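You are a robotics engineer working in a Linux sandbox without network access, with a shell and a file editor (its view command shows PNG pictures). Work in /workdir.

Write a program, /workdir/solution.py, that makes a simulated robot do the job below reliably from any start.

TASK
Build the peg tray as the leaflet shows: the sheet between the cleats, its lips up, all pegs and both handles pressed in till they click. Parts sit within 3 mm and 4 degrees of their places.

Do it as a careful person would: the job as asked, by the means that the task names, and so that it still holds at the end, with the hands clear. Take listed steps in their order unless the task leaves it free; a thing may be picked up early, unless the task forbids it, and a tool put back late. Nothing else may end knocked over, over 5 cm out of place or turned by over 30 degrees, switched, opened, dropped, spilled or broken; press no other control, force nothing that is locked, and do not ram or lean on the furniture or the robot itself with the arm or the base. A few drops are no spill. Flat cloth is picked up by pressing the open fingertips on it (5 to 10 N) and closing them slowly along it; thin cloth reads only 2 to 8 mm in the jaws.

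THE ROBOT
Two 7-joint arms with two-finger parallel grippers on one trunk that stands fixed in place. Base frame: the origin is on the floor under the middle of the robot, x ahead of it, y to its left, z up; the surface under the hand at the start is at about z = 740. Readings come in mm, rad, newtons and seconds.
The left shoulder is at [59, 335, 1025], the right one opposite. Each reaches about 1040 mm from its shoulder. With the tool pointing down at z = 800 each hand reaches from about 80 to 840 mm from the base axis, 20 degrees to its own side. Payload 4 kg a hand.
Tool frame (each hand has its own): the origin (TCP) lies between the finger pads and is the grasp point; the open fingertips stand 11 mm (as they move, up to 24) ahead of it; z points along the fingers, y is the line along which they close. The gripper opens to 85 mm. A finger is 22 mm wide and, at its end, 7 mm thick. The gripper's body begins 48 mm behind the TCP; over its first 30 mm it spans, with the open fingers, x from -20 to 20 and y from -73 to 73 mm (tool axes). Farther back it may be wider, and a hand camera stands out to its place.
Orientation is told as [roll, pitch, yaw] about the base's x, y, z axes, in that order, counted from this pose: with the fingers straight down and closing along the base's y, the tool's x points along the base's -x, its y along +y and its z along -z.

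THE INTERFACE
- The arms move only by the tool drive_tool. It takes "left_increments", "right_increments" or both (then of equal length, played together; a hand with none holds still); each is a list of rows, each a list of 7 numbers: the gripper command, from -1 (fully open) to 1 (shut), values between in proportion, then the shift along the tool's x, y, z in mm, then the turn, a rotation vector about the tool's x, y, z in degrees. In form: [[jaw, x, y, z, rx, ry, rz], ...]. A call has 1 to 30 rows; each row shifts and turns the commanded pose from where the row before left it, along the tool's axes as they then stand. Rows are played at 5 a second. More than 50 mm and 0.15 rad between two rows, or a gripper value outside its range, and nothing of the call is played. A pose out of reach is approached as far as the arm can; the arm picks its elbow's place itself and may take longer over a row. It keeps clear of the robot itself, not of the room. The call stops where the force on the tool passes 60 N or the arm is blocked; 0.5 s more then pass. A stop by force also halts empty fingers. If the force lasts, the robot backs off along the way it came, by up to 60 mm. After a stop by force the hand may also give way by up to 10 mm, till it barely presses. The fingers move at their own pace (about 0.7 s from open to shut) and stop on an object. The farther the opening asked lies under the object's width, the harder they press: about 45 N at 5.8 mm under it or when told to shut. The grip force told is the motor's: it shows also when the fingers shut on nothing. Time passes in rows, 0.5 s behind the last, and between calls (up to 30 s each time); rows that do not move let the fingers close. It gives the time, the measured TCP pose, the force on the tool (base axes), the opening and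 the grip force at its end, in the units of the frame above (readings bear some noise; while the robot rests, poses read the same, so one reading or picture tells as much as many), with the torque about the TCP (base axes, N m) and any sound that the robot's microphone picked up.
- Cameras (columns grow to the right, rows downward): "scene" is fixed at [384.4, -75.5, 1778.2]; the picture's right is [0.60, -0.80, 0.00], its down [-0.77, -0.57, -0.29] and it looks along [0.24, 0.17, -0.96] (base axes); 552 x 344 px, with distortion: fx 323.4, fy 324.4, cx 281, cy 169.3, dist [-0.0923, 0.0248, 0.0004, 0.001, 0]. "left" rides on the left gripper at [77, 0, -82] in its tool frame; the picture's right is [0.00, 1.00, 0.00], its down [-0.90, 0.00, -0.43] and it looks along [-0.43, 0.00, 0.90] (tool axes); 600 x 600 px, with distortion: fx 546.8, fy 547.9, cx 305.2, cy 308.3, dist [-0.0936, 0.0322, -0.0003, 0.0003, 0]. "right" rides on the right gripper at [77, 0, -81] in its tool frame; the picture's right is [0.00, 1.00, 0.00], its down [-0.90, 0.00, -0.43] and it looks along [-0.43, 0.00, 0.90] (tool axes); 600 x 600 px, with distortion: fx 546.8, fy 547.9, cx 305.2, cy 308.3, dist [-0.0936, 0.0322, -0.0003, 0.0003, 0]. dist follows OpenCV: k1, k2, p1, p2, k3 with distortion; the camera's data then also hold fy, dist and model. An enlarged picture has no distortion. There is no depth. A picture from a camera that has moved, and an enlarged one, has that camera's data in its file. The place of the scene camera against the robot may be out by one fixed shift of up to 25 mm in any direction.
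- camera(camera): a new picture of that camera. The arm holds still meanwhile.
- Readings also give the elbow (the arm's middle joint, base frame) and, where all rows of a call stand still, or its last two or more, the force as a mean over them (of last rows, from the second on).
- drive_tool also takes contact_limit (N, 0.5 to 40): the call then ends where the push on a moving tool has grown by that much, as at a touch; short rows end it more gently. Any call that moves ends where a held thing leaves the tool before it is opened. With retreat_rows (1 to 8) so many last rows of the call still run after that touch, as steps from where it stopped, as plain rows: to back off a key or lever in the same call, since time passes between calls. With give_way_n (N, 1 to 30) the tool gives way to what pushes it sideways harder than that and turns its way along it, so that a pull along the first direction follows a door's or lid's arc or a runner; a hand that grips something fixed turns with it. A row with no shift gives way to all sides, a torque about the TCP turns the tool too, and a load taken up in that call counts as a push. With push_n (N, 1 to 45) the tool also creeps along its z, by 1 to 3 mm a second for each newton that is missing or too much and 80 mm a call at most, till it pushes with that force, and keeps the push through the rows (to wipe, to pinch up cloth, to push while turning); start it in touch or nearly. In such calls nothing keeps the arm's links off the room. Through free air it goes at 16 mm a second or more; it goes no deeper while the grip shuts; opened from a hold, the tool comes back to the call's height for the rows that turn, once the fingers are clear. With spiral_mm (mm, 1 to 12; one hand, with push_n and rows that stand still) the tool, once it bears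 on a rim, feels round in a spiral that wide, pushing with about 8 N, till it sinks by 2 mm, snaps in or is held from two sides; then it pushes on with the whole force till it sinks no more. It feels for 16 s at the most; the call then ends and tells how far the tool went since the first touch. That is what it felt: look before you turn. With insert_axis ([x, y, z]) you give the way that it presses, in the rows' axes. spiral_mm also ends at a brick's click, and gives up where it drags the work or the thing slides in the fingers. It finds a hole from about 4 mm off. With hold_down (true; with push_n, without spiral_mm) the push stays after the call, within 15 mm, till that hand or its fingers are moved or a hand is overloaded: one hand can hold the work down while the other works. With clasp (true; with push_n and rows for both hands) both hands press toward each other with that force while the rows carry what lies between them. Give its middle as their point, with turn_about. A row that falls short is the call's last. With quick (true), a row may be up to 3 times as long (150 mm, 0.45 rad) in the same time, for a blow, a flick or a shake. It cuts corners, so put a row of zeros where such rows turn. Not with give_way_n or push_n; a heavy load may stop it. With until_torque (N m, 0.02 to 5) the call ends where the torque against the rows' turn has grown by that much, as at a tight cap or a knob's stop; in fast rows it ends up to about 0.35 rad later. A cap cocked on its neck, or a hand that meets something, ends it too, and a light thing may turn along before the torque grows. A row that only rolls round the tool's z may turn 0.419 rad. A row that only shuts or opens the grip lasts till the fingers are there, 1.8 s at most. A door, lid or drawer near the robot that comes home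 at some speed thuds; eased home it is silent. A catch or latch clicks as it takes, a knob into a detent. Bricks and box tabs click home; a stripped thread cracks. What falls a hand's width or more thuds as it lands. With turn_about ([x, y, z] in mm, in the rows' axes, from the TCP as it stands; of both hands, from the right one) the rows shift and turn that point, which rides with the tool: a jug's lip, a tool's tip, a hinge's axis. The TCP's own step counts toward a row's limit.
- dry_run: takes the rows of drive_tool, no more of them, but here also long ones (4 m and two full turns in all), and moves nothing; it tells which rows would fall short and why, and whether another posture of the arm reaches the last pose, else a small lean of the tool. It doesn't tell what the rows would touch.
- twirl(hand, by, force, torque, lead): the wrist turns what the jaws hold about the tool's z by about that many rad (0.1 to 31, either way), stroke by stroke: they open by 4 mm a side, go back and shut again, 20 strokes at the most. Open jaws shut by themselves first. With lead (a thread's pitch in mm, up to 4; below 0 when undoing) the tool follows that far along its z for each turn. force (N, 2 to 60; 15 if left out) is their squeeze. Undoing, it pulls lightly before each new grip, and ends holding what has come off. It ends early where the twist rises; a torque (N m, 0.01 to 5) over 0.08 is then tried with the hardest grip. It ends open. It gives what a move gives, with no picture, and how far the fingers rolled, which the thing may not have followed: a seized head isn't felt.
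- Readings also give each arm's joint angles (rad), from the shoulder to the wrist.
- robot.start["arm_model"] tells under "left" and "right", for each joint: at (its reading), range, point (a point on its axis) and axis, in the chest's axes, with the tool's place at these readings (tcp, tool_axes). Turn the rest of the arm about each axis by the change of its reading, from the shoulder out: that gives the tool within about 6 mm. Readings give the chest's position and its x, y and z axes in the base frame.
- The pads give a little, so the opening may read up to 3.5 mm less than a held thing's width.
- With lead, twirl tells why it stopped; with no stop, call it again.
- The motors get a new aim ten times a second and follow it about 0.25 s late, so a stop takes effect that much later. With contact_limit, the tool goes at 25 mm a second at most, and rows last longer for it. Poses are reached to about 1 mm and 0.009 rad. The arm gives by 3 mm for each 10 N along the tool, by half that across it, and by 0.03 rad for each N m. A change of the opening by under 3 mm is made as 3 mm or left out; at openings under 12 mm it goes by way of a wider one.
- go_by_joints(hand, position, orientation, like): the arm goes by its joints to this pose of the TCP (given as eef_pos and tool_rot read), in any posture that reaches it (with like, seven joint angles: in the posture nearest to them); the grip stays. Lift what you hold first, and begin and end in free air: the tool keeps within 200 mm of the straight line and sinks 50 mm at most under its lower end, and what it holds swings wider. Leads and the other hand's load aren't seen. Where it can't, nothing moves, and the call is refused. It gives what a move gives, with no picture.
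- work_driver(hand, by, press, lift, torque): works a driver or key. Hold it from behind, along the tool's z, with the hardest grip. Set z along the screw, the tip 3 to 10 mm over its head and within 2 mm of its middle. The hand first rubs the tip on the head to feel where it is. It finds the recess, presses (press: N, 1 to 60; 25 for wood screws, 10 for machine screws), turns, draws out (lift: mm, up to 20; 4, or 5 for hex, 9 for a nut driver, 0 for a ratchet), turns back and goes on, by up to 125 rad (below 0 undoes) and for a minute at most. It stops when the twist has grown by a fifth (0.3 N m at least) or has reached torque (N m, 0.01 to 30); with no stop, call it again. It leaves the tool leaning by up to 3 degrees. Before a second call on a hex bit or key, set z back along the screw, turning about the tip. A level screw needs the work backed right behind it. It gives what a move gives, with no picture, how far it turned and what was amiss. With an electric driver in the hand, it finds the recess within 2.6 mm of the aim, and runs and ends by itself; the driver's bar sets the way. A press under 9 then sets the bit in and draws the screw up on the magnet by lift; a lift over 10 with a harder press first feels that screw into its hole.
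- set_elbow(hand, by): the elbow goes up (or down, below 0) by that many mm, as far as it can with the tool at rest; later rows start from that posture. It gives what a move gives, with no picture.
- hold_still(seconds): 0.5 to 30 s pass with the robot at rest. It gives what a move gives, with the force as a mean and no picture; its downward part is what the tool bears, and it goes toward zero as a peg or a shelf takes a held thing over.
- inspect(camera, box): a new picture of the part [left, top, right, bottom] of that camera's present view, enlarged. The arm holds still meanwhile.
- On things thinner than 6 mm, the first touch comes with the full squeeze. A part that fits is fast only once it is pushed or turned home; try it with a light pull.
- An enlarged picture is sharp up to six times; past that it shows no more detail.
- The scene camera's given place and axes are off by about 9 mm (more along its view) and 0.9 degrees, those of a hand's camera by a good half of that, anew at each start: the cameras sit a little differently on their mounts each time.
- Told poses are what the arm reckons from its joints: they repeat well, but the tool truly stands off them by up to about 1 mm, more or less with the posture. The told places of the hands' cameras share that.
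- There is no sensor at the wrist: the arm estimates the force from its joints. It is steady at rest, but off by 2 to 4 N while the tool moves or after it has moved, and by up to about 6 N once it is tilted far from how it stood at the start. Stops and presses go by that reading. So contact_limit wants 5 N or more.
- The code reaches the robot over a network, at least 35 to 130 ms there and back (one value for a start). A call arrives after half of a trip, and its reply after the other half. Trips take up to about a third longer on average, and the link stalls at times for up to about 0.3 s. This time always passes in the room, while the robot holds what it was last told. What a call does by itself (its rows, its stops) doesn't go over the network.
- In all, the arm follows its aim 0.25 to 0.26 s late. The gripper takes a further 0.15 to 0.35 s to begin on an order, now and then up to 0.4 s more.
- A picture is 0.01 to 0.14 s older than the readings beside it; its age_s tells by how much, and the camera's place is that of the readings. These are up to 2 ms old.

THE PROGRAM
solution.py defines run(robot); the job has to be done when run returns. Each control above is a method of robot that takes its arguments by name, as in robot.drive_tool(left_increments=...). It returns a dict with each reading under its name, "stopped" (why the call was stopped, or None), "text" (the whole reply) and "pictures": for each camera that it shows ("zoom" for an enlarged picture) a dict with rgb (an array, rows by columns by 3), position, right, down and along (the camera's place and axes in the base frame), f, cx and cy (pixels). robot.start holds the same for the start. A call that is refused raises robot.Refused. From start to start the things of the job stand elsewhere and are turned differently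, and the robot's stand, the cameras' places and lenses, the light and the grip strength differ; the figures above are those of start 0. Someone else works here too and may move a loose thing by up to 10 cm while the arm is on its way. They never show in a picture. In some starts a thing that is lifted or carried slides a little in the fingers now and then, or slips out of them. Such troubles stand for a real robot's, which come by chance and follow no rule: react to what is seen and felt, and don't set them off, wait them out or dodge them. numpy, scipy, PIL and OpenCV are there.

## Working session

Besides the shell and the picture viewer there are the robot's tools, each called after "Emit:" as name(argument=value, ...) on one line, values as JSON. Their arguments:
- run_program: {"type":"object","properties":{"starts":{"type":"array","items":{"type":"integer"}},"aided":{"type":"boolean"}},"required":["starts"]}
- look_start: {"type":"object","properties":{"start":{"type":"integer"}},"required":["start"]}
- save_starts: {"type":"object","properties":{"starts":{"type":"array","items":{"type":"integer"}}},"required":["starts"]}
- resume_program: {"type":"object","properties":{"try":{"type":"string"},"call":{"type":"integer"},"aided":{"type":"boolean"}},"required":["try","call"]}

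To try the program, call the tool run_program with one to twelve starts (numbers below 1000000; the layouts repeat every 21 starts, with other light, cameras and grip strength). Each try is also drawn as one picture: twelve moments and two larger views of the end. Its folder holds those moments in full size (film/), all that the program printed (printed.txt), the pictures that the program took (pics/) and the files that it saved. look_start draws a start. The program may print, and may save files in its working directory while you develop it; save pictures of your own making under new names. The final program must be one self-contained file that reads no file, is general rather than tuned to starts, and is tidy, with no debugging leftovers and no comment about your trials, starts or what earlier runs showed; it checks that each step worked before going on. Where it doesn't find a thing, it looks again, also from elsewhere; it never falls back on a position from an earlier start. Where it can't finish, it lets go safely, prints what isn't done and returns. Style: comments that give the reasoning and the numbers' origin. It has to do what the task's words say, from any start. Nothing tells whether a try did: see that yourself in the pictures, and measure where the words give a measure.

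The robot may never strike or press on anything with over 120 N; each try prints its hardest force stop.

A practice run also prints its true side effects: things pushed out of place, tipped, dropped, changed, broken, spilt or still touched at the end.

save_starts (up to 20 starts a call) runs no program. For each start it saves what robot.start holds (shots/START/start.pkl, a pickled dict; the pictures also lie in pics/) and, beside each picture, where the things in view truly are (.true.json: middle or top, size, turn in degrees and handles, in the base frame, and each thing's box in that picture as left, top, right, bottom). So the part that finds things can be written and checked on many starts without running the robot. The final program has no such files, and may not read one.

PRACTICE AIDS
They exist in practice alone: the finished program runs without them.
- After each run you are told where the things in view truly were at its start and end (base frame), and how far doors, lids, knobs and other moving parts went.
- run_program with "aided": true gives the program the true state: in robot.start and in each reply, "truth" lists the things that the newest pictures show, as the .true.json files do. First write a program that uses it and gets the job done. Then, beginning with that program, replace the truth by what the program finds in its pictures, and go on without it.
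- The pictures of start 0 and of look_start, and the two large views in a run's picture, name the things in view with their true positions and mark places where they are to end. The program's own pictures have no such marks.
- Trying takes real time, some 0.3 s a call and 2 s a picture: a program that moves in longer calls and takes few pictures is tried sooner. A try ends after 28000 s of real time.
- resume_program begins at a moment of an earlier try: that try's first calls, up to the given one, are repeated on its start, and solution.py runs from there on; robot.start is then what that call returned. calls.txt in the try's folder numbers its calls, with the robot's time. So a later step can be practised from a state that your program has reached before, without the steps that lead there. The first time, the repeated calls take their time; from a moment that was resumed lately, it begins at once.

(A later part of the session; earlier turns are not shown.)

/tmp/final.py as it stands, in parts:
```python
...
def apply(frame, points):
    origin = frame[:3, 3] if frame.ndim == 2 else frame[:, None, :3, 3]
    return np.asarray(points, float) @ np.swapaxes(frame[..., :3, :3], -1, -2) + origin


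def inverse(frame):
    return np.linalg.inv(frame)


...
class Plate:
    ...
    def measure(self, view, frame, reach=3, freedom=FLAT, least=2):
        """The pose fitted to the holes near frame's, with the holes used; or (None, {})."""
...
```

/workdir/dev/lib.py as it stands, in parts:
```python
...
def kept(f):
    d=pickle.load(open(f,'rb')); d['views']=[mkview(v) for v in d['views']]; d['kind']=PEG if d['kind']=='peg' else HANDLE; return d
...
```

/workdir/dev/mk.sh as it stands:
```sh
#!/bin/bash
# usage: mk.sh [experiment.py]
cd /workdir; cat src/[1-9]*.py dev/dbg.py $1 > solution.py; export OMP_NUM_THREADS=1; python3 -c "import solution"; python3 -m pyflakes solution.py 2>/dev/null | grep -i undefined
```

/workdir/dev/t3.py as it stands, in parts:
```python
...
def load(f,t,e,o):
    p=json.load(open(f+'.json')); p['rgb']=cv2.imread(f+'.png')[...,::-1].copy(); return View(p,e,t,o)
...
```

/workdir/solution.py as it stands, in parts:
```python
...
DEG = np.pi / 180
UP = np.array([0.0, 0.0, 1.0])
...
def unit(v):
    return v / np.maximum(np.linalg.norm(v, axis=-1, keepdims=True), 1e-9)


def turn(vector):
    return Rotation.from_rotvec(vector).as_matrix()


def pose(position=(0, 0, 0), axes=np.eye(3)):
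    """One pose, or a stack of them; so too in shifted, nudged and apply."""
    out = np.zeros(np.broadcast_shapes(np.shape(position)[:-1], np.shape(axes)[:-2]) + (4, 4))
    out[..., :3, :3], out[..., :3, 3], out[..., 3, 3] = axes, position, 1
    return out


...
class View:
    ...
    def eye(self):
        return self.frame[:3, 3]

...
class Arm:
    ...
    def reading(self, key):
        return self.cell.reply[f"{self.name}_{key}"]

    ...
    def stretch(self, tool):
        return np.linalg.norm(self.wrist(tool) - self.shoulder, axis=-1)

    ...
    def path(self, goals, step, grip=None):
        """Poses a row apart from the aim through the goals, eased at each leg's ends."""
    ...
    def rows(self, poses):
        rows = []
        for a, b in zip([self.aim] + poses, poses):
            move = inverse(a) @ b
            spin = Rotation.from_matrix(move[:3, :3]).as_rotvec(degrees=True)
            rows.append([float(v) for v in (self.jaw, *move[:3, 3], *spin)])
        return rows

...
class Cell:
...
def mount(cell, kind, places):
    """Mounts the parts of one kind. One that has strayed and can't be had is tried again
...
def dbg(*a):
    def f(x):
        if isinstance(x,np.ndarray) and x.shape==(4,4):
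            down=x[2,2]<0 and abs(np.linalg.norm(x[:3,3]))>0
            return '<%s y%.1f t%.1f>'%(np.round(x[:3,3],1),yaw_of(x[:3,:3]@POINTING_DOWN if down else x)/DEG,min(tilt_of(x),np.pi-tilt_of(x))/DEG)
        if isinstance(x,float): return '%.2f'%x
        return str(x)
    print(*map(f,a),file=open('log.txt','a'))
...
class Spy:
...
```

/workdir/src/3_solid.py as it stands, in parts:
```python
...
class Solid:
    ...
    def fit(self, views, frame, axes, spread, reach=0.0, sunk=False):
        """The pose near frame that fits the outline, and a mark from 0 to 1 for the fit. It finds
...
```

View /tmp/a.png

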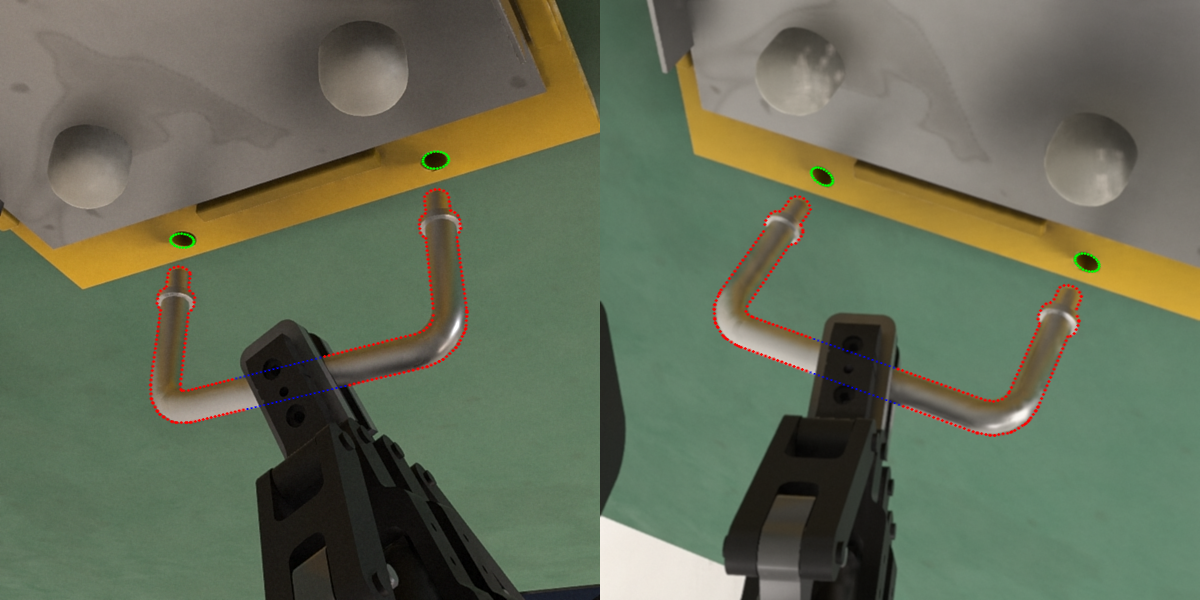

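```bash
cd /workdir; cat src/2_view.py | sed -n 1,330p; cat dev/lib.py
```

```text
# ---------------------------------------------------------------- pictures

def told_frame(picture):
    u, _, v = np.linalg.svd(np.c_[picture["right"], picture["down"], picture["along"]])
    return pose(picture["position"], u @ v)


def hidden(eye, points, tool, opening, margin=1.5):
    """Which points that hand hides from the eye."""
    to_tool = inverse(tool)
    eye = apply(to_tool, eye)
    way = apply(to_tool, points) - eye + 1e-9
    behind = np.zeros(way.shape[:-1], bool)
    for low, high in hand_boxes(opening):
        a, b = (low - margin - eye) / way, (high + margin - eye) / way
        enter, leave = np.minimum(a, b).max(-1), np.maximum(a, b).min(-1)
        behind |= (0 < enter) & (enter < np.minimum(leave, 1))
    return behind


class View:
    """One picture with the geometry of its camera, and the hands (tool, opening) that may be in it."""

    def __init__(self, picture, mount_error=np.zeros(6), hands=()):
        self.rgb = np.asarray(picture["rgb"], np.float32)
        self.size = np.array(self.rgb.shape[1::-1])
        self.told = told_frame(picture)
        self.frame = nudged(self.told, mount_error)
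        self.focal = np.array([picture["f"], picture.get("fy", picture["f"])])
        self.centre = np.array([picture["cx"], picture["cy"]])
        self.lens = np.asarray(picture.get("dist", np.zeros(5)), float)
        self.hands = hands
        soft = cv2.GaussianBlur(self.rgb, (0, 0), 0.7)
        # The root keeps the glints on metal from outweighing its outline.
        root = 20 * np.sqrt(soft + 4)
        self.slopes = np.concatenate([np.gradient(root, axis=1), np.gradient(root, axis=0)], -1)
        # Ratios of colours hold under any light; the 8 keeps the grain of black out.
        self.log = np.log(soft + 8)

    @property
    def eye(self):
        return self.frame[:3, 3]

    def _distort(self, n):
        x, y = n[..., 0], n[..., 1]
        r = x * x + y * y
        k1, k2, p1, p2, k3 = self.lens
        g = 1 + r * (k1 + r * (k2 + r * k3))
        return np.stack([x * g + 2 * p1 * x * y + p2 * (r + 2 * x * x),
                         y * g + p1 * (r + 2 * y * y) + 2 * p2 * x * y], -1)

    def pixel(self, points):
        q = (np.asarray(points, float) - self.eye) @ self.frame[:3, :3]
        n = np.clip(q[..., :2] / np.maximum(q[..., 2:], 1e-3), -2, 2)
        return self._distort(n) * self.focal + self.centre

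    def ray(self, pixels):
        wanted = (np.asarray(pixels, float) - self.centre) / self.focal
        n = wanted.copy()
        for _ in range(8):
            n += wanted - self._distort(n)
        return unit(np.concatenate([n, np.ones(n.shape[:-1] + (1,))], -1) @ self.frame[:3, :3].T)

    def at_height(self, pixels, z):
        d = self.ray(pixels)
        return self.eye + d * ((z - self.eye[2]) / np.minimum(d[..., 2:], -0.05))

    def scale(self, point):
        """Pixels for each mm at that point."""
        return self.focal[0] / max((point - self.eye) @ self.frame[:3, 2], 1.0)

    def shows(self, points):
        """Which points lie in the picture and aren't behind a hand."""
        px = self.pixel(points)
        seen = np.all((px > 3) & (px < self.size - 4), -1)
        for tool, opening in self.hands:
            seen &= ~hidden(self.eye, points, tool, opening)
        return seen

    @staticmethod
    def _sample(image, pixels):
        flat = np.asarray(pixels).reshape(-1, 2).T[::-1]
        out = [map_coordinates(image[..., c], flat, order=1, mode="nearest")
               for c in range(image.shape[2])]
        return np.stack(out, -1).reshape(np.shape(pixels)[:-1] + (-1,))

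    def colour(self, points):
        return self._sample(self.log, self.pixel(points))

    def edge_strength(self, pixels, normals):
        """Change of colour for each pixel across an edge, whichever side is the brighter."""
        s = self._sample(self.slopes, pixels)
        return np.linalg.norm(s[..., :3] * normals[..., :1] + s[..., 3:] * normals[..., 1:], axis=-1)

    def clear_to(self, point):
        """For each pixel, whether the sight is free as far as that point."""
        coarse = np.stack(np.meshgrid(*(np.arange(2, size, 4) for size in self.size)), -1)
        seen = self.shows(self.eye + self.ray(coarse) * np.linalg.norm(point - self.eye))
        return cv2.resize(seen.astype(np.uint8), tuple(self.size), interpolation=cv2.INTER_NEAREST) > 0

    def lines(self):
        """0 to 1 for each of eight directions and each pixel: how plain an edge lies across it."""
        across = np.array([np.linalg.norm(self.slopes[..., :3] * x + self.slopes[..., 3:] * y, axis=-1)
                           for x, y, _ in circle(16)[:8].astype(np.float32)])
        plain = np.maximum(across - np.roll(across, 4, 0), 0)
        return plain / (plain + 5)

    def judge(self, point, slack):
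        """A function that tells, from 0 to 1, how well each pixel of an outline near that point lies
        on the edge of something grey, give or take slack mm. Colour tells on the table, sharp
        lines tell on the grey sheet. Where the sight isn't clear, it says what a faint edge would."""
        clear, slack = self.clear_to(point), slack * self.scale(point)
        window = (2 * round(0.6 * slack) + 1,) * 2
        lines = np.stack([cv2.blur(cv2.dilate(line, np.ones(window)), window) for line in self.lines], -1)

        def score(pixels, normals):
            inner, on, outer = (tuple(np.clip(pixels + side * normals + 0.5, 0, self.size - 1).astype(int).T[::-1])
                                for side in (-slack, 0, slack))
            direction = np.round(np.arctan2(normals[:, 1:], normals[:, :1]) * 8 / np.pi).astype(int) % 8
            both = (parting(self.log[inner], self.log[outer]) + lines[(*on, direction)]) / 2
            return np.where(clear[inner] & clear[outer], both, 0.35).mean(0)
        return score

    def best_shift(self, pixels, normals, reach):
        """The shift that lays an outline on the picture's edges."""
        span = np.arange(-np.ceil(reach), np.ceil(reach) + 1)
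        shifts = grid(span, span)[:, :2]
        strength = self.edge_strength(pixels + shifts[:, None], normals)
        # The root lets an edge all the way round count for more than a short, hard one.
        return shifts[np.sqrt(strength).mean(1).argmax()]

    def edges(self, pixels, normals, reach):
        """The edge across each outline point, and whether there is one."""
        span = np.arange(-reach, reach + 0.01, 0.25)
        strength = self.edge_strength(pixels[:, None] + normals[:, None] * span[:, None],
                                      normals[:, None])
        peak = strength.max(1, keepdims=True)
        near = abs(span - span[strength.argmax(1)][:, None]) <= 1.25
        weight = np.maximum(strength - 0.7 * peak, 1e-9) * near
        offset = (weight * span).sum(1) / weight.sum(1)
        found = (peak[:, 0] > 4) & (abs(offset) < reach - 0.4)    # grain gives up to 3
        return pixels + normals * offset[:, None], found

    def from_above(self, z, step):
        """The picture laid out on the table's plan at height z: points, colours, what's seen."""
        corners = self.at_height(grid((0, self.size[0]), (0, self.size[1]))[:, :2], z)
        low = np.maximum(corners.min(0)[:2], [380, -600])     # a little more than the table
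        high = np.maximum(np.minimum(corners.max(0)[:2], [1150, 1000]), low + 4 * step)
        x, y = np.meshgrid(np.arange(low[0], high[0], step), np.arange(low[1], high[1], step))
        points = np.stack([x, y, 0 * x + z], -1)
        px = self.pixel(points).astype(np.float32)
        blur = max(0.4 * step * self.scale(points.mean((0, 1))), 0.3)
        colours = cv2.remap(cv2.GaussianBlur(self.log, (0, 0), min(blur, 3)), px[..., 0], px[..., 1],
                            cv2.INTER_LINEAR, borderMode=cv2.BORDER_REPLICATE)
        return points, colours, self.shows(points)


# With log colours, 2G - R - B is 0.5 on the table and 0.05 on grey; R - B is 1.3 on the board.
def is_yellow(c):
    return c[..., 0] - c[..., 2] > 0.6


def is_green(c):
    return (2 * c[..., 1] - c[..., 0] - c[..., 2] > 0.27) & ~is_yellow(c)


def is_blue(c):
    return (c[..., 2] - c[..., 0] > 0.1) & ~is_green(c)


def is_grey(c):
    return ~is_green(c) & ~is_yellow(c)


def is_metal(c):
    return is_grey(c) & ~is_blue(c)


def patch_means(image, step, span):
    """Offsets (mm) about a point of a plan picture, and a function that gives for each of
    its points the mean over a patch of these offsets."""
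    count = int(span / step)
    around = np.stack(np.meshgrid(*[np.arange(-count, count + 1) * step] * 2), -1)
    image = np.ascontiguousarray(image, np.float32)
    return around, lambda patch: cv2.filter2D(image, -1, (patch / patch.sum()).astype(np.float32))


def peaks(score, least, apart, most):
    """Flat indices of the best local peaks."""
    found = np.flatnonzero((score == maximum_filter(score, 2 * apart + 1)) & (score > least))
    return found[np.argsort(-score.flat[found])][:most]


def parting(inner, outer):
    """0 to 1: how well two colours tell of the edge of something grey."""
    change = np.linalg.norm(inner - outer, axis=-1)
    return change / (change + 0.2) * np.where(is_metal(inner), 1, 0.3)


def beside(colours, step, offset):
    """For each point of a plan picture, the colour that lies so many mm from it."""
    return cv2.warpAffine(colours, np.c_[np.eye(2), -offset[:2] / step], colours.shape[1::-1],
                          borderMode=cv2.BORDER_REPLICATE)


def spots(view, z, step=2.0):
    """Scores and poses at height z of grey spots as big as a peg's head, which is about
    as round from the side as from above."""
    points, colours, seen = view.from_above(z, step)
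    edges = np.sort([parting(beside(colours, step, 8.5 * way), beside(colours, step, 16 * way))
                     for way in circle(16)], 0)
    score = edges[2:10].mean(0) * seen * is_metal(colours)      # a spot has an edge all round, but for its stem
    return [(score.flat[k], pose(points.reshape(-1, 3)[k])) for k in peaks(score, 0.3, 8, 20)]


def bars(view, z, step=2.0, legs=True):
    """Scores and poses at height z of grey, straight bars as long and thick as a handle's.
    Lips and edges look much the same, so two legs to one side add to the score."""
    points, colours, seen = view.from_above(z, step)
    yaws, ridges, fits = steps(0, 177, 3), [], []
    for yaw in yaws:
        left, right = (beside(colours, step, side * turn(yaw * UP)[:, 1]) for side in (-8.5, 8.5))
        ridges.append(np.minimum(parting(colours, left), parting(colours, right)).astype(np.float32))

    def along(ridge, yaw, xs, ys):
        return np.mean([beside(ridge, step, at) for at in grid(xs, ys) @ turn(yaw * UP).T], 0)

    for yaw, ridge, crossing in zip(yaws, ridges, np.roll(ridges, len(yaws) // 2, 0)):
        fits.append(along(ridge, yaw, range(-44, 45, 4), [0]))
        if legs:
            ends = [[along(crossing, yaw, [x], side * np.arange(14, 40, 5)) for x in (-LEG_X, LEG_X)] for side in (-1, 1)]
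            fits[-1] += 0.5 * np.min(ends, 1).max(0)
    best, score = np.argmax(fits, 0), np.max(fits, 0) * seen
    return [(score.flat[k], upright(*points.reshape(-1, 3)[k], yaws[best.flat[k]])) for k in peaks(score, 0.4, 10, 20)]


def rim(view, frame, hole, radius, reach):
    """The pixel of a hole's middle, sought within reach mm of its place in frame; or None."""
    ring = circle(40)
    middle = apply(frame, hole)
    seen = view.shows(apply(frame, hole + radius * ring))
    if seen.mean() < 0.7:
        return None
    ring = ring[seen]
    pixels = view.pixel(apply(frame, hole + radius * ring))
    along = view.pixel(apply(frame, hole + radius * ring + 0.1 * np.cross(UP, ring))) - pixels
    normals = unit(along[:, ::-1] * [1, -1])
    scale = view.scale(middle)
    shift = view.best_shift(pixels, normals, reach * scale)
    edge, found = view.edges(pixels + shift, normals, 1.5 + 0.4 * scale)
    if found.sum() < 24:
        return None
    off, lines = ((edge - pixels) * normals).sum(1)[found], np.c_[normals, np.ones(len(ring))][found]
    fit = least_squares(lambda x: lines @ x - off, [*shift, 0], loss="cauchy", f_scale=0.3)
    if (abs(fit.fun) < 0.5 + 0.1 * scale).sum() < 24 or abs(fit.x[2]) > 0.7 + 0.4 * scale:
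        return None
    return view.pixel(middle) + fit.x[:2]


# How far each of a pose's six numbers may stray in a fit: free, or held.
FLAT = np.array([50, 50, 1e-3, 1e-6, 1e-6, 0.1])
NEARLY_FLAT = np.array([50, 50, 5, 0.013, 0.013, 1.0])
LOOSE = np.array([50, 50, 50, 1.0, 1.0, 1.0])


class Plate:
    """A flat thing that is known by the colour along its border and by its holes."""

    def __init__(self, holes, radii, half=None, border=None, own_colour=None):
        self.holes, self.radii = np.array(holes, float), np.array(radii)
        self.half, self.border, self.own_colour = half, border, own_colour

    def search(self, view, z, step=3.0):
        """Its pose to about 3 mm and 1 degree anywhere in the picture, or None: a template
        asks for its own colour just inside the outline and for another just outside."""
        points, colours, seen = view.from_above(z, step)
        # Unseen places don't vote; the margin keeps the picture's edge from being mirrored.
        votes = np.pad(np.where(self.own_colour(colours), 1, -1) * seen, 70)
        around, mean = patch_means(votes, step, np.hypot(*self.half) + 26)
        best = (0.45, None)     # 1 is a full match, half of the outline in sight gives 0.5
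        for yaw in steps(0, 178, 2):
            out = abs(around @ turn(yaw * UP)[:2, :2]) - self.half
            inside = (out.max(-1) < 0) & (out > -self.border).any(-1)
            outside = (out.max(-1) > 0) & (out.max(-1) < 18)
            match = (mean(inside) - mean(outside))[70:-70, 70:-70] / 2
            if match.max() > best[0]:
                best = (match.max(), upright(*points.reshape(-1, 3)[match.argmax()], yaw))
        return best[1]

    def sightings(self, view, frame, reach):
        """Hole numbers with the pixels at which these holes are seen."""
        found = {i: rim(view, frame, hole, radius, reach)
                 for i, (hole, radius) in enumerate(zip(self.holes, self.radii))}
        return {i: px for i, px in found.items() if px is not None}

    def measure(self, view, frame, reach=3, freedom=FLAT, least=2):
        """The pose fitted to the holes near frame's, with the holes used; or (None, {})."""
        seen = self.sightings(view, frame, reach)
        while len(seen) >= least:
            holes, pixels = self.holes[list(seen)], np.array(list(seen.values()))
            fit = least_squares(
                lambda x: np.r_[(view.pixel(apply(nudged(frame, x * freedom), holes)) - pixels).ravel(), x],
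                np.zeros(6), method="lm")
            fitted = nudged(frame, fit.x * freedom)
            miss = np.hypot(*fit.fun[:-6].reshape(-1, 2).T) / view.scale(fitted[:3, 3])
            if miss.max() < 0.15 * reach + 0.01 * np.ptp(holes, axis=0).max():
                return fitted, seen
            del seen[list(seen)[miss.argmax()]]
        return None, {}


# The sheet leaves 28 mm at the board's ends bare, and 10 along its sides.
BOARD = Plate(np.r_[PEG_HOLES, HANDLE_HOLES], [PEG_HOLE_R] * 6 + [HANDLE_HOLE_R] * 4,
              BOARD_HALF, np.array([24, 8]), is_yellow)
SHEET = Plate(PEG_HOLES, [SHEET_HOLE_R] * 6, SHEET_HALF, np.array([30, 30]), is_grey)
BOARD_ENDS = Plate(HANDLE_HOLES, [HANDLE_HOLE_R] * 4)
import pickle,json,time,sys,glob,os
for _f in sorted(glob.glob('/workdir/src/[1-8]*.py')): exec(compile(open(_f).read(),_f,'exec'))
np.set_printoptions(precision=2,suppress=True,linewidth=200)
def dbg(*a): print(*[fmt(x) if isinstance(x,np.ndarray) and x.shape==(4,4) else x for x in a])
def tool(s,h): return pose(s[h+'_eef_pos'],Rotation.from_euler('xyz',s[h+'_tool_rot']).as_matrix()@POINTING_DOWN)
def mkview(d):
    f=d['frame']; v=View(dict(rgb=d['rgb'],position=f[:3,3],right=f[:3,0],down=f[:3,1],along=f[:3,2],f=d['focal'][0],fy=d['focal'][1],cx=d['centre'][0],cy=d['centre'][1],dist=d['lens']),hands=d['hands']); return v
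def kept(f):
    d=pickle.load(open(f,'rb')); d['views']=[mkview(v) for v in d['views']]; d['kind']=PEG if d['kind']=='peg' else HANDLE; return d
def draw(v,items,im=None,col=(255,0,0)):
    im=v.rgb.astype(np.uint8).copy() if im is None else im
    for S,f,sunk in items:
        p,n=S.outline(v,f,sunk); P=apply(f,p)
        for q,s in zip(v.pixel(P),v.shows(P)): cv2.circle(im,(int(round(q[0]*16)),int(round(q[1]*16))),14 if s else 6,col if s else (0,0,255),-1,cv2.LINE_AA,4)
    return im
def dots(v,P,im=None,col=(0,255,0)):
    im=v.rgb.astype(np.uint8).copy() if im is None else im
    for q in v.pixel(P): cv2.circle(im,(int(round(q[0]*16)),int(round(q[1]*16))),12,col,-1,cv2.LINE_AA,4)
    return im
def save(ims,cols=3,name='/tmp/a.png'):
    ims=list(ims)
    while len(ims)%cols: ims.append(0*ims[0])
    cv2.imwrite(name,np.vstack([np.hstack(ims[k:k+cols]) for k in range(0,len(ims),cols)])[...,::-1])
def fmt(f): return '%s yaw %.1f tilt %.1f'%(f[:3,3],yaw_of(f)/DEG,tilt_of(f)/DEG)
def run_dir(n): return sorted(glob.glob('/workdir/runs/%03d_*'%n if isinstance(n,int) else '/workdir/runs/%03d_start%d'%n))[0]
def pics(n,h=''): return sorted(f[:-4] for f in glob.glob(run_dir(n)+'/pics/*%s*.png'%h))
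def lp(f,corr=np.zeros(6),opening=85):
    p=json.load(open(f+'.json')); p['rgb']=cv2.imread(f+'.png')[...,::-1].copy()
    h=f.split('_')[-1]; hands=[]
    if h in('left','right'):
        m=pose([77,0,-81.5],np.array([[0,1,0],[-.9026,0,-.4305],[-.4305,0,.9026]]).T); hands=[(told_frame(p)@inverse(m),opening)]
    return View(p,corr,hands)
def sheetpics(fs,cols=4,size=400):
    ims=[]
    for f in fs:
        im=cv2.resize(cv2.imread(f+'.png')[...,::-1],(size,size),interpolation=cv2.INTER_AREA).copy(); cv2.putText(im,os.path.basename(f),(5,20),0,.6,(255,0,255),2); ims.append(im)
    save(ims,cols)
```

```bash
cd /workdir; export OMP_NUM_THREADS=1 OPENBLAS_NUM_THREADS=1; cat > dev/w6.py <<'E'
exec(open('/workdir/dev/lib.py').read())
FREE=np.array([50,50,8,1e-6,1e-6,0.1]); E=[]; ends=np.array([0,0,-11.])
for f in sorted(glob.glob('runs/03[348]_*/watch*.pkl')):
    d=pickle.load(open(f,'rb'))
    if d['kind']!='handle': continue
    d=kept(f); K=d['kind']; ref=apply(inverse(d['seat'])@d['frame'],ends)
    for v in d['views']:
        a,sa=K.holes.measure(v,d['seat'],3,least=1); b,sb=K.holes.measure(v,d['seat'],3,FREE,1)
        if a is None: continue
        h,m=K.fit([v],d['frame'],d['frame'][:3,:3],K.slide)
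        ea=apply(inverse(a)@h,ends)-ref; eb=apply(inverse(b)@h,ends)-ref
        if len(d['views'])==2: E.append(np.r_[ea,eb,len(sa)])
        else: print(f,len(sa),'dz %.1f'%(b[2,3]-a[2,3]),'in seat',ref,'fixed',ea+ref,'free',eb+ref)
E=np.array(E); 
for n in (1,2):
    e=E[E[:,6]==n]; print(n,len(e),'rms',np.sqrt((e**2).mean(0)),'mean',e.mean(0),'max',abs(e).max(0))
E
python3 dev/w6.py
```

```text
runs/033_start21/watch07.pkl 2 dz -1.9 in seat [ 0.08 -2.11 12.66] fixed [ 0.1  -2.08 12.66] free [ 0.27  0.13 14.52]
runs/033_start21/watch08.pkl 2 dz -1.7 in seat [ 0.49  0.52 15.  ] fixed [ 0.5   0.55 15.  ] free [ 0.65  2.59 16.68]
runs/033_start21/watch09.pkl 2 dz -1.9 in seat [ 0.53 -0.41 14.09] fixed [ 0.55 -0.33 14.09] free [ 0.73  1.99 16.01]
runs/033_start32/watch08.pkl 2 dz 0.7 in seat [ 0.92  0.18 16.23] fixed [ 0.98  0.16 16.09] free [ 0.12  0.53 15.35]
runs/034_start33/watch07.pkl 2 dz 0.9 in seat [-2.28 -0.3  13.69] fixed [-2.29 -0.29 13.7 ] free [-2.68 -1.43 12.78]
runs/034_start33/watch08.pkl 2 dz -0.1 in seat [-1.33  0.22 12.9 ] fixed [-1.34  0.23 12.92] free [-1.34  0.16 12.98]
runs/034_start36/watch11.pkl 2 dz 0.3 in seat [ 2.71  0.58 14.57] fixed [ 2.7   0.61 14.6 ] free [ 2.78  0.19 14.25]
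runs/034_start38/watch07.pkl 2 dz -0.0 in seat [ 0.96  0.05 14.95] fixed [ 1.26 -0.16 15.62] free [ 1.27 -0.17 15.64]
runs/034_start42/watch09.pkl 2 dz 1.0 in seat [-0.51  0.61 15.31] fixed [-0.49  0.76 15.31] free [-0.59 -0.41 14.32]
runs/038_start39/watch12.pkl 2 dz 0.4 in seat [ 0.22  0.08 13.8 ] fixed [ 0.23  0.02 13.76] free [ 0.25 -0.42 13.38]
runs/038_start54/watch07.pkl 2 dz -0.7 in seat [-1.55 -2.48 11.97] fixed [-1.49 -2.38 12.08] free [-1.22 -1.58 12.76]
runs/038_start54/watch08.pkl 2 dz -0.8 in seat [-0.5  -0.24 12.77] fixed [-0.52 -0.27 12.74] free [-0.19  0.69 13.55]
runs/038_start54/watch09.pkl 2 dz -1.0 in seat [-0.48  0.39 13.1 ] fixed [-0.4   0.58 13.25] free [-0.01  1.73 14.22]
runs/038_start54/watch10.pkl 2 dz -0.7 in seat [ 1.46  1.31 14.46] fixed [ 1.47  1.35 14.48] free [ 1.74  2.18 15.17]
runs/038_start57/watch07.pkl 2 dz -3.4 in seat [-3.41 -6.07  8.97] fixed [-3.36 -6.    9.03] free [-1.56 -2.42 12.47]
runs/038_start57/watch08.pkl 2 dz -3.4 in seat [ 0.9  -1.25 14.89] fixed [ 0.94 -1.14 14.94] free [ 2.69  2.44 18.3 ]
1 22 rms [2.42 0.8  3.02 2.42 0.8  3.02 1.  ] mean [0.67 0.21 2.1  0.67 0.21 2.1  1.  ] max [5.46 3.39 5.56 5.46 3.39 5.56 1.  ]
2 106 rms [1.02 1.08 1.12 1.15 1.1  1.24 2.  ] mean [-0.11 -0.22 -0.15 -0.09 -0.16 -0.02  2.  ] max [3.84 3.63 4.47 3.94 2.99 4.09 2.  ]
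```

```bash
cd /workdir; cp solution.py /tmp/fallback.py; cat > dev/e11.py <<'E'

def run(robot):
    robot=Spy(robot)
    r=robot.hold_still(seconds=0.5)
    r['pictures']={n:robot.camera(camera=n)['pictures'][n] for n in ('left','right')}
    robot.start=r
    c=Cell(robot); eye,arm=c.right,c.left
    eye.aim_checks=1
    point=apply(arm.tool,35*UP); first=eye.tool
    dbg('first',first,eye.reading('joint angles'),'other',arm.tool,arm.reading('joint angles'))
    cam=apply(first,eye.mount[:3,3]); level=unit(np.cross(point-cam,UP))
    for name,axis in (('z',UP),('level',level)):
        for a in (-50,-35,-20,20,35,50):
            way=[pose(point)@pose(axes=turn(axis*a*DEG*s))@pose(-point)@first for s in (0.5,1)]
            poses=eye.path(way,45); rows=eye.rows(poses[::-1][::1+len(poses)//30][::-1])
            try: t=robot.dry_run(right_increments=rows)['text']
            except robot.Refused as e: t='REF '+str(e)
            dbg(name,a,way[-1],'stretch',float(eye.stretch(way[-1])),t[:260].replace('\n',' | '))
E
dev/mk.sh dev/e11.py
```

```text
(no output)
```

Emit:
resume_program(try="038_start57", call=317, aided=true)

```text
start 57: the program ran to its end; ended at 589 s after 15 calls; force stops 0; side effects: pt handle0 is still touched; picture: runs/039_start57/film.png
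truly, at the start (base frame, mm): tray board middle [737.0, 67.0, 750.0], turned 97.0 degrees; facing sheet middle [686.0, 496.0, 749.0], turned -44.0 degrees; locating peg middle [555.0, -152.0, 761.0], turned -90.0 degrees; locating peg middle [555.0, -200.0, 761.0], turned -90.0 degrees; locating peg middle [555.0, -248.0, 761.0], turned -90.0 degrees; locating peg middle [605.0, -152.0, 761.0], turned -90.0 degrees; locating peg middle [605.0, -200.0, 761.0], turned -90.0 degrees; locating peg middle [605.0, -248.0, 761.0], turned -90.0 degrees; carrying handle middle [740.0, -165.0, 775.0], turned -90.0 degrees; carrying handle middle [740.0, -235.0, 775.0], turned -90.0 degrees
truly, at the end (base frame, mm): tray board middle [737.0, 67.0, 750.0], turned 97.0 degrees; facing sheet middle [737.0, 66.0, 765.0], turned -83.0 degrees; locating peg middle [689.0, 61.0, 761.0], turned -69.0 degrees; locating peg middle [676.0, 160.0, 762.0], turned -55.0 degrees; locating peg middle [786.0, 73.0, 761.0], turned -71.0 degrees; locating peg middle [773.0, 172.0, 762.0], turned -54.0 degrees; carrying handle middle [717.0, 223.0, 800.0], turned -82.0 degrees; leaflet middle [1023.0, 35.0, 873.0], turned -81.0 degrees
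```

Emit:
resume_program(try="038_start54", call=329, aided=true)

```text
start 54: the program ran to its end; ended at 612 s after 15 calls; force stops 0; side effects: pt handle0 is still touched; picture: runs/040_start54/film.png
truly, at the start (base frame, mm): tray board middle [711.0, 255.0, 750.0], turned -92.0 degrees; facing sheet middle [738.0, 602.0, 749.0], turned 6.0 degrees; locating peg middle [555.0, -52.0, 761.0], turned -90.0 degrees; locating peg middle [555.0, -100.0, 761.0], turned -90.0 degrees; locating peg middle [555.0, -148.0, 761.0], turned -90.0 degrees; locating peg middle [605.0, -52.0, 761.0], turned -90.0 degrees; locating peg middle [605.0, -100.0, 761.0], turned -90.0 degrees; locating peg middle [605.0, -148.0, 761.0], turned -90.0 degrees; carrying handle middle [740.0, -65.0, 775.0], turned -90.0 degrees; carrying handle middle [740.0, -135.0, 775.0], turned -90.0 degrees
truly, at the end (base frame, mm): tray board middle [711.0, 256.0, 750.0], turned -92.0 degrees; facing sheet middle [711.0, 255.0, 765.0], turned -92.0 degrees; locating peg middle [658.0, 157.0, 762.0], turned -61.0 degrees; locating peg middle [662.0, 257.0, 761.0], turned -61.0 degrees; locating peg middle [665.0, 357.0, 761.0], turned -49.0 degrees; locating peg middle [756.0, 154.0, 761.0], turned -62.0 degrees; locating peg middle [760.0, 254.0, 762.0], turned -51.0 degrees; locating peg middle [763.0, 354.0, 762.0], turned -51.0 degrees; carrying handle middle [716.0, 412.0, 800.0], turned -92.0 degrees; carrying handle middle [740.0, -135.0, 775.0], turned -90.0 degrees; leaflet middle [1044.0, 167.0, 873.0], turned -96.0 degrees
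```

```bash
cd /workdir; cat runs/039_start57/log.txt runs/040_start54/log.txt | cut -c1-330
```

```text
first <[663.   72.5 910.7] y70.5 t20.5> [-2.297, -1.213, -1.712, 0.867, -1.545, 1.578, -1.915] other <[712.6 224.3 834.6] y-169.6 t26.6> [0.009, 0.787, -0.185, 1.541, 0.122, 0.365, -0.394]
z -50 <[573.4 174.5 910.7] y20.5 t20.5> stretch 650.95 every row is in reach
z -35 <[590.3 136.1 910.7] y35.5 t20.5> stretch 627.47 every row is in reach
z -20 <[616.6 103.4 910.7] y50.5 t20.5> stretch 628.74 every row is in reach
z 20 <[717.2  59.3 910.7] y90.5 t20.5> stretch 739.27 every row is in reach
z 35 <[759.   62.1 910.7] y105.5 t20.5> stretch 804.55 right hand would fall short: row 6, 7, 8 (row 6: joint 4 at its end (1 is at the shoulder); short by 18.0 mm and 0.105 rad; no clear posture reaches the last pose from here; it does with the tool turned by [0.122, -0.471, -0.192] rad about the base axes)
z 50 <[798.7  75.6 910.7] y120.5 t20.5> stretch 873.16 right hand would fall short: row 4, 5, 6, 7, 8, 9, 10 (row 4: joint 4 at its end (1 is at the shoulder); short by 7.0 mm and 0.035 rad; no clear posture reaches the last pose from here)
level -50 <[715.6 201.9 995.3] y70.1 t29.5> stretch 1015.13 right hand would fall short: row 3, 4, 5, 6, 7, 8, 9, 10 (row 3: joint 4 at its end (1 is at the shoulder); short by 18.0 mm and 0.087 rad; no clear posture reaches the last pose from here)
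level -35 <[697.1 156.5 983.4] y70.2 t14.5> stretch 912.55 right hand would fall short: row 3, 4, 5, 6, 7, 8 (row 3: joint 4 at its end (1 is at the shoulder); short by 14.0 mm and 0.07 rad; no clear posture reaches the last pose from here)
level -20 <[680.5 115.5 959.1] y70.3 t1.0> stretch 805.44 right hand would fall short: row 4, 5, 6 (row 4: joint 4 at its end (1 is at the shoulder); short by 7.0 mm and 0.035 rad; no clear posture reaches the last pose from here; it does with the tool turned by [0.489, -0.175, 0.0] rad about the base axes)
level 20 <[652.8  47.4 849.3] y70.6 t40.5> stretch 560.68 every row is in reach
level 35 <[650.7  42.3 799.2] y70.8 t55.5> stretch 521.56 every row is in reach
level 50 <[653.6  49.4 749.3] y70.9 t70.5> stretch 530.65 every row is in reach
first <[619.5 212.6 946.3] y93.7 t26.3> [-2.014, -1.225, -1.59, 0.815, -1.485, 1.37, -1.792] other <[713.6 413.7 834.4] y179.2 t19.1> [-0.59, 0.988, -0.785, 1.321, 0.682, 0.787, -0.243]
z -50 <[505.9 363.4 946.3] y43.7 t26.3> stretch 811.39 right hand would fall short: row 12, 13, 14, 15, 16, 17, 18, 19, 20, 21, 22, 23, 24, 25 (row 12: joint 4 at its end (1 is at the shoulder); short by 4.0 mm and 0.14 rad; no clear posture reaches the last pose from here; it does with the tool turned by [0.471, 
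z -35 <[525.3 308.4 946.3] y58.7 t26.3> stretch 739.64 right hand would fall short: row 25 (row 25: joint 3, 7 at its end (1 is at the shoulder); short by 2.0 mm and 0.052 rad; another posture of the arm reaches the last pose)
z -20 <[558.4 260.4 946.3] y73.7 t26.3> stretch 691.17 every row is in reach
z 20 <[693.3 188.6 946.3] y113.7 t26.3> stretch 723.58 every row is in reach
z 35 <[751.6 188.1 946.3] y128.7 t26.3> stretch 789.93 right hand would fall short: row 6, 7, 8 (row 6: joint 4 at its end (1 is at the shoulder); short by 9.0 mm and 0.035 rad; no clear posture reaches the last pose from here; it does with the tool turned by [0.332, -0.384, -0.14] rad about the base axes)
z 50 <[808.  202.7 946.3] y143.7 t26.3> stretch 872.40 right hand would fall short: row 6, 7, 8, 9, 10 (row 6: joint 4 at its end (1 is at the shoulder); short by 13.0 mm and 0.052 rad; no clear posture reaches the last pose from here)
level -50 <[ 693.2  388.3 1064.9] y98.9 t28.6> stretch 1118.43 right hand would fall short: row 2, 3, 4, 5, 6, 7, 8, 9, 10 (row 2: joint 4 at its end (1 is at the shoulder); short by 10.0 mm and 0.035 rad; no clear posture reaches the last pose from here)
level -35 <[ 667.2  326.4 1047.7] y97.4 t16.2> stretch 989.47 right hand would fall short: row 2, 3, 4, 5, 6, 7, 8 (row 2: joint 4 at its end (1 is at the shoulder); short by 7.0 mm and 0.017 rad; no clear posture reaches the last pose from here)
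level -20 <[ 643.9  270.7 1013.6] y95.8 t12.3> stretch 853.76 right hand would fall short: row 3, 4, 5, 6 (row 3: joint 4 at its end (1 is at the shoulder); short by 12.0 mm and 0.052 rad; no clear posture reaches the last pose from here)
level 20 <[605.5 179.2 861.5] y91.5 t44.9> stretch 537.26 every row is in reach
level 35 <[602.9 173.  792.5] y89.6 t59.4> stretch 490.65 every row is in reach
level 50 <[607.3 183.5 724.1] y87.4 t74.1> stretch 514.61 every row is in reach
```

```bash
cd /workdir; cat src/6_sheet.py; grep -n -B12 -A22 -m1 UNSEEN runs/038_start50/log.txt | cut -c1-260
```

```text
# ---------------------------------------------------------------- the sheet

def lip_grip(side, flip, lean):
    """The tool in the sheet's frame, gripping the middle of a lip as low as it can: the
    sheet's weight pries at the jaws, and the lip's 18 mm are all the lever that they have."""
    axes = turn([0, lean, 0]) @ turn(flip * UP) @ POINTING_DOWN
    tip = np.array([0, side * LIP_Y, SHEET_THICK + 0.5 + 11 * abs(np.sin(lean))])
    return pose(tip - FINGERTIP * axes[:, 2], axes)


def plan_sheet(cell, sheet):
    """The arm, its place on the sheet, and the sheet's half turn on the board: the grip
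    that leans and turns least and hides least from the other hand's camera."""
    plans = []
    for arm, side, flip, half, lean in itertools.product(
            (cell.left, cell.right), (-1, 1), (0, np.pi), (0, np.pi), steps(-30, 30, 5)):
        hold = lip_grip(side, flip, lean)
        pick, place = sheet @ hold, cell.board @ upright(0, 0, 0, half) @ hold
        if arm.reaches(shifted(pick, 50 * UP), shifted(place, 50 * UP)):
            to_eye = unit(cell.other(arm).shoulder - cell.board[:3, 3])
            in_sight = to_eye @ ((place - cell.board)[:3, 3] / LIP_Y + place[:3, 0])
            cost = abs(lean) + 0.1 * abs(arm.twist(pick) - arm.twist(place)) + 0.15 * in_sight
            plans.append((cost, arm, hold, half))
    if not plans:
        raise Setback("the sheet is out of reach")
    return min(plans, key=lambda plan: plan[0])[1:]


def measure_sheet(view, guess, reach, least=4):
    """The pose of the sheet's underside from its holes, which are seen on its top; or None."""
    top = SHEET.measure(view, nudged(guess, [0, 0, SHEET_THICK, 0, 0, 0]), reach, LOOSE, least)[0]
    if top is not None and reach > 3:
        top = SHEET.measure(view, top, 2, LOOSE, least)[0]
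    return None if top is None else nudged(top, [0, 0, -SHEET_THICK, 0, 0, 0])


def find_sheet(cell, expected):
    """The sheet's pose, and the view that shows it."""
    top, view = cell.find_plate(cell.left, SHEET, TABLE_Z + 10, expected)
    sheet = nudged(top, [0, 0, -SHEET_THICK, 0, 0, 0])
    if sheet[2, 3] < TABLE_Z + 3:
        flat = SHEET.measure(view, upright(*top[:2, 3], TABLE_Z + SHEET_THICK, yaw_of(top)))[0]
        sheet = sheet if flat is None else shifted(flat, -SHEET_THICK * UP)
    return sheet, view


def is_laid(view, sheet, board):
    """Between the cleats the sheet has 1 mm of play; on one, its middle is 2 mm too high."""
    board = BOARD_ENDS.measure(view, board, 6, NEARLY_FLAT, 3)[0]
    if board is None or sheet is None:
        return False
    off = inverse(board) @ nearest_turn(sheet, board)
    corners = grid((-1, 1), (-1, 1)) * [*SHEET_HALF, 0]
    dbg("is_laid", off, abs(apply(off, corners) - corners)[:, :2].max())
    return abs(apply(off, corners) - corners)[:, :2].max() < 1.9 and off[2, 3] < 1.3


def take_sheet(arm, sheet, hold):
    """Grips the lip; gives the sheet's pose in the tool."""
    pick = sheet @ hold
    arm.travel(shifted(pick, 60 * UP), opening=25)
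    if not SHEET.sightings(arm.look(), nudged(sheet, [0, 0, SHEET_THICK, 0, 0, 0]), 3):
        raise Setback("the sheet isn't where it was")
    arm.settle(shifted(pick, 24 * UP))
    if not arm.feel(shifted(arm.aim, -20 * UP), 6):
        arm.feel(shifted(arm.aim, -12 * UP), 6, 1.5)
    show(arm, "felt"); dbg("depth", (arm.tool - pick)[:3, 3])
    if arm.tool[2, 3] > pick[2, 3] + 5:
        raise Setback("the fingers came down on the lip")
    arm.drive([shifted(arm.tool, UP)] * 2)
    arm.grasp(SHEET_THICK - 1.2, SHEET_THICK + 1.2)
    return inverse(arm.tool) @ sheet


def lift_sheet(arm, grip):
    """Lifts till the far edge is 20 mm over the cleats; tells by how much. A weak or slipping grip lets
    it hang by up to 25 degrees, which the jaws tell: 17 mm of droop for each mm that they are pried open."""
    low, lift = arm.aim, 0
    while lift < (wanted := TABLE_Z + min(45 + 17 * (arm.opening - SHEET_THICK), 140) - (low @ grip)[2, 3]):
        lift = wanted + 10
        arm.go(arm.above(low, low[2, 3] + lift), step=10)
        show(arm, "lifted %.0f %.1f" % (lift, arm.reading("grasp_force")))
    return lift


def carry_sheet(arm, grip, point, *yaws):
    """Takes the sheet over that point and turns it there. The jaws are read after each 40 mm,
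    for an edge that has sunk would shove the board away."""
    lift_sheet(arm, grip)
    z, lift = (arm.aim @ grip)[2, 3], 0
    poses = arm.path([upright(*point[:2], z, yaw) @ inverse(grip) for yaw in yaws], 13, grip)
    for first in range(0, len(poses), 3):
        arm.play([arm.above(at, at[2, 3] + lift) for at in poses[first:first + 3]])
        lift += lift_sheet(arm, grip)


def lower_sheet(arm, eye, grip, board, half):
    """Steers the sheet over the cleats by the other hand's pictures, and sets it down.
    The droop is left alone: the far edge lands first, and the sheet levels as the lip follows."""
    lip = pose(apply(inverse(grip), FINGERTIP * UP))
    arm.go(board @ upright(0, 0, 12, half) @ inverse(grip), step=10, grip=grip)
    for _ in range(6):
        view = eye.look()
        followed = BOARD_ENDS.measure(view, board, 4)[0]
        if followed is not None and gap(followed, board)[0] > 0.8:
            board = followed
        goal, seen = board @ upright(0, 0, 0, half), measure_sheet(view, arm.tool @ grip, 12, 3)
        if seen is None:
            dbg("UNSEEN")
            break
        droop = Rotation.from_matrix((inverse(goal) @ seen)[:3, :3]).as_rotvec()[0]
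        level = seen @ lip @ pose(axes=turn([-droop, 0, 0])) @ inverse(lip)
        off = inverse(goal) @ level
        dbg("sheet in board", len(SHEET.sightings(view, nudged(seen, [0, 0, 2, 0, 0, 0]), 2)), off, "droop", droop / DEG, "slid", inverse(arm.tool @ grip) @ level, "board", None if followed is None else inverse(board) @ followed)
        if off[2, 3] < 10 and abs(off[:2, 3]).max() < 0.45 and abs(yaw_of(off)) < 0.2 * DEG:
            break
        grip = inverse(arm.tool) @ level
        arm.go(shifted(goal, 7 * UP) @ inverse(level) @ arm.aim, step=8, grip=grip)
    arm.feel(shifted(arm.aim, -16 * UP), 6, 1.5)
    arm.release(8)
    arm.go(shifted(arm.aim, 60 * UP), step=15)


def lay_sheet(cell):
    with contextlib.suppress(Setback):      # a sheet that has slipped may hide too much of it
        cell.find_board(cell.left)
    if cell.sheet_place is None:
        cell.sheet_place = cell.board[:3, 3] + [0, 350, 0]      # the search begins beside the board
    sheet, view = find_sheet(cell, cell.sheet_place)
    if is_laid(view, sheet, cell.board):
        return
    arm, hold, half = plan_sheet(cell, sheet)
    eye = cell.other(arm)
    dbg("sheet", sheet, "plan", arm.name, hold, half)

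    def watch(plate):
        """Leaning far back, the eye leaves the other arm room; it picks the side where that hides least."""
        holes, holder = apply(cell.board, PEG_HOLES), cell.board @ upright(0, 0, 7, half) @ hold
        stands = [eye.viewpoint(cell.board[:3, 3], 450, 65 * DEG, aside=aside) for aside in steps(0, 45, 15)]
        eye.travel(min(stands, key=lambda tool: hidden((tool @ eye.mount)[:3, 3], holes, holder, 2, 9).sum()), opening=85)
        view = eye.look()
        board = plate.measure(view, cell.board, 6, NEARLY_FLAT, 3)[0]
        if board is None:
            raise Setback("the board isn't where it was")
        return board

    nearly_there = gap(nearest_turn(sheet, cell.board), cell.board)[0] < 15
    board = watch(BOARD_ENDS) if nearly_there else None
    grip = take_sheet(arm, sheet, hold)
    if not nearly_there:
        # It is turned near the table's front edge, where its corners clear the leaflet.
        cell.sheet_place = np.array([np.clip(cell.board[0, 3] - 80, 580, 640), cell.board[1, 3] + arm.side * 340, TABLE_Z])
        carry_sheet(arm, grip, cell.sheet_place, yaw_of(sheet), yaw_of(cell.board) + half)
        board = watch(BOARD)
    carry_sheet(arm, grip, board[:3, 3], yaw_of(board) + half)
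    cell.sheet_place = board[:3, 3]
    lower_sheet(arm, eye, grip, board, half)
    view = cell.find_board(cell.left)
    if not is_laid(view, measure_sheet(view, cell.board, 6), cell.board):
        raise Setback("the sheet doesn't lie between the cleats")
1-calibrated right [-2.16  1.77 -3.88] [ 0.41  0.26 -0.03] slip 1.66 rms 0.07 [10, 10, 9, 10, 7] <[737.2 172.8 756. ] y158.1 t0.0>
2-calibrated left [ 3.65 -1.9   4.61] [-0.04 -0.24  0.26] slip 0.41 rms 0.07 [10, 9, 8, 9, 5] <[737.3 172.5 756. ] y158.1 t0.0>
3-state None
4-sheet <[758.  533.4 740. ] y139.5 t0.0> plan left <[ 0. 94. 26.] y0.0 t0.0> 0
5-   felt l 98.00 <[697.8 462.4 766.3] y139.6 t0.1> aim-err [0. 0. 0.] F [1.3, 0.2, 1.6] o 25.20 ["stopped in row 8 (left hand): the force on the tool changed by as much as was asked; the commanded pose now lies on the row's line, as far along as the tool got"
6-depth [0.85 0.49 0.3 ]
7-   lifted 54 22.9 l 102.50 <[696.9 461.5 820.4] y139.5 t0.0> aim-err [-0.45 -0.45 -0.2 ] F [2.7, -0.4, -4.3] o 2.40 
8:UNSEEN
9-is_laid <[2.  0.8 3.6] y-0.2 t1.0> 2.31
10-SETBACK sheet the sheet doesn't lie between the cleats 71 
11-is_laid <[2.1 0.8 3.5] y-0.2 t1.0> 2.36
12-sheet <[734.9 172.5 759.6] y157.9 t1.0> plan left <[  2.  -94.   26.9] y0.0 t5.0> 0
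13-   felt l 176.50 <[768.2 260.3 784.5] y157.9 t4.9> aim-err [0. 0. 0.] F [2.1, -1.4, 3.6] o 24.80 ["stopped in row 9 (left hand): the force on the tool changed by as much as was asked; the commanded pose now lies on the row's line, as far along as the tool g
14-depth [-0.45 -0.32 -0.58]
15-   lifted 33 23.1 l 180.60 <[768.9 259.7 819. ] y157.9 t4.6> aim-err [ 0.35 -0.3   0.02] F [1.2, -2.0, -3.5] o 2.90 
16-   lifted 50 23.5 l 182.00 <[768.6 260.3 835.9] y157.9 t4.9> aim-err [ 0.27  0.   -0.04] F [2.3, -0.4, -4.9] o 2.90 
17-sheet in board 6 <[0.5 0.5 9.5] y0.0 t0.0> droop -2.76 slid <[ 0.3  0.8 -1.6] y0.2 t0.1> board <[ 0.  -0.1  0. ] y0.0 t0.0>
18-sheet in board 6 <[0.1 0.3 7.3] y0.0 t0.0> droop -2.04 slid <[-0.1  0.2 -0.3] y-0.0 t0.1> board <[ 0.  -0.1  0. ] y0.0 t0.0>
19-is_laid <[-0.3  0.2 -1.1] y0.0 t0.5> 0.32
20-found <[ 654.3 -102.5  758. ] y-0.3 t0.0> <[ 604.2 -102.5  758. ] y0.7 t0.0> <[ 654.3 -150.4  758. ] y-0.6 t0.0> <[ 604.3 -150.5  758. ] y1.9 t0.0> <[ 654.3 -198.4  758. ] y2.0 t0.0> <[ 604.3 -198.5  758. ] y-0.6 t0.0> <[ 788.2 -115.3  756. ] y0.0 t0.0> <[ 
21-PART 1 109 216.70
22-plan left stop 0 cost 1.44 true True hold <[ 2.   0.  26.5] y0.0 t20.0> pick <[ 652.8 -101.2  784.5] y139.7 t20.0> put <[846.7 181.1 784.5] y168.1 t20.0> goal tilt 0.00
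23-refit <[ 653.9 -102.8  758. ] y139.7 t0.0> 0.95
24-grasped 25.60 28.20 [ 0.4 -1.1  2.8]
25-lifts [ 2  2  2  2  1  0  0  0  0  0  3  9 15 15 15 15 14  8  2  0  0  0  0  0  0]
26-own 0.49 <[-0.7  0.   0. ] y0.0 t0.0>
27-   #1 true-believed [ 0.23 -0.02 -0.61] tilt 1
28-pressed True 13.3/1,-1,1 11.2/1,-1,4 9.7/-2,-2,7 7.0/-2,-1,6 6.5/-3,-1,9 6.1/-3,-1,11 5.6/-2,-0,13 5.1/-3,-1,15 4.6/-0,-1,16 0.8/-0,-1,15* at <[-0.9  0.   0.8] y-0.2 t1.1>
29-PART 2 145 290.20
30-plan left stop 0 cost 1.39 true True hold <[ 2.   0.  26.5] y0.0 t20.0> pick <[ 602.7 -101.3  784.5] y140.7 t20.0> put <[810.5  90.8 784.5] y158.1 t20.0> goal tilt 0.00
```

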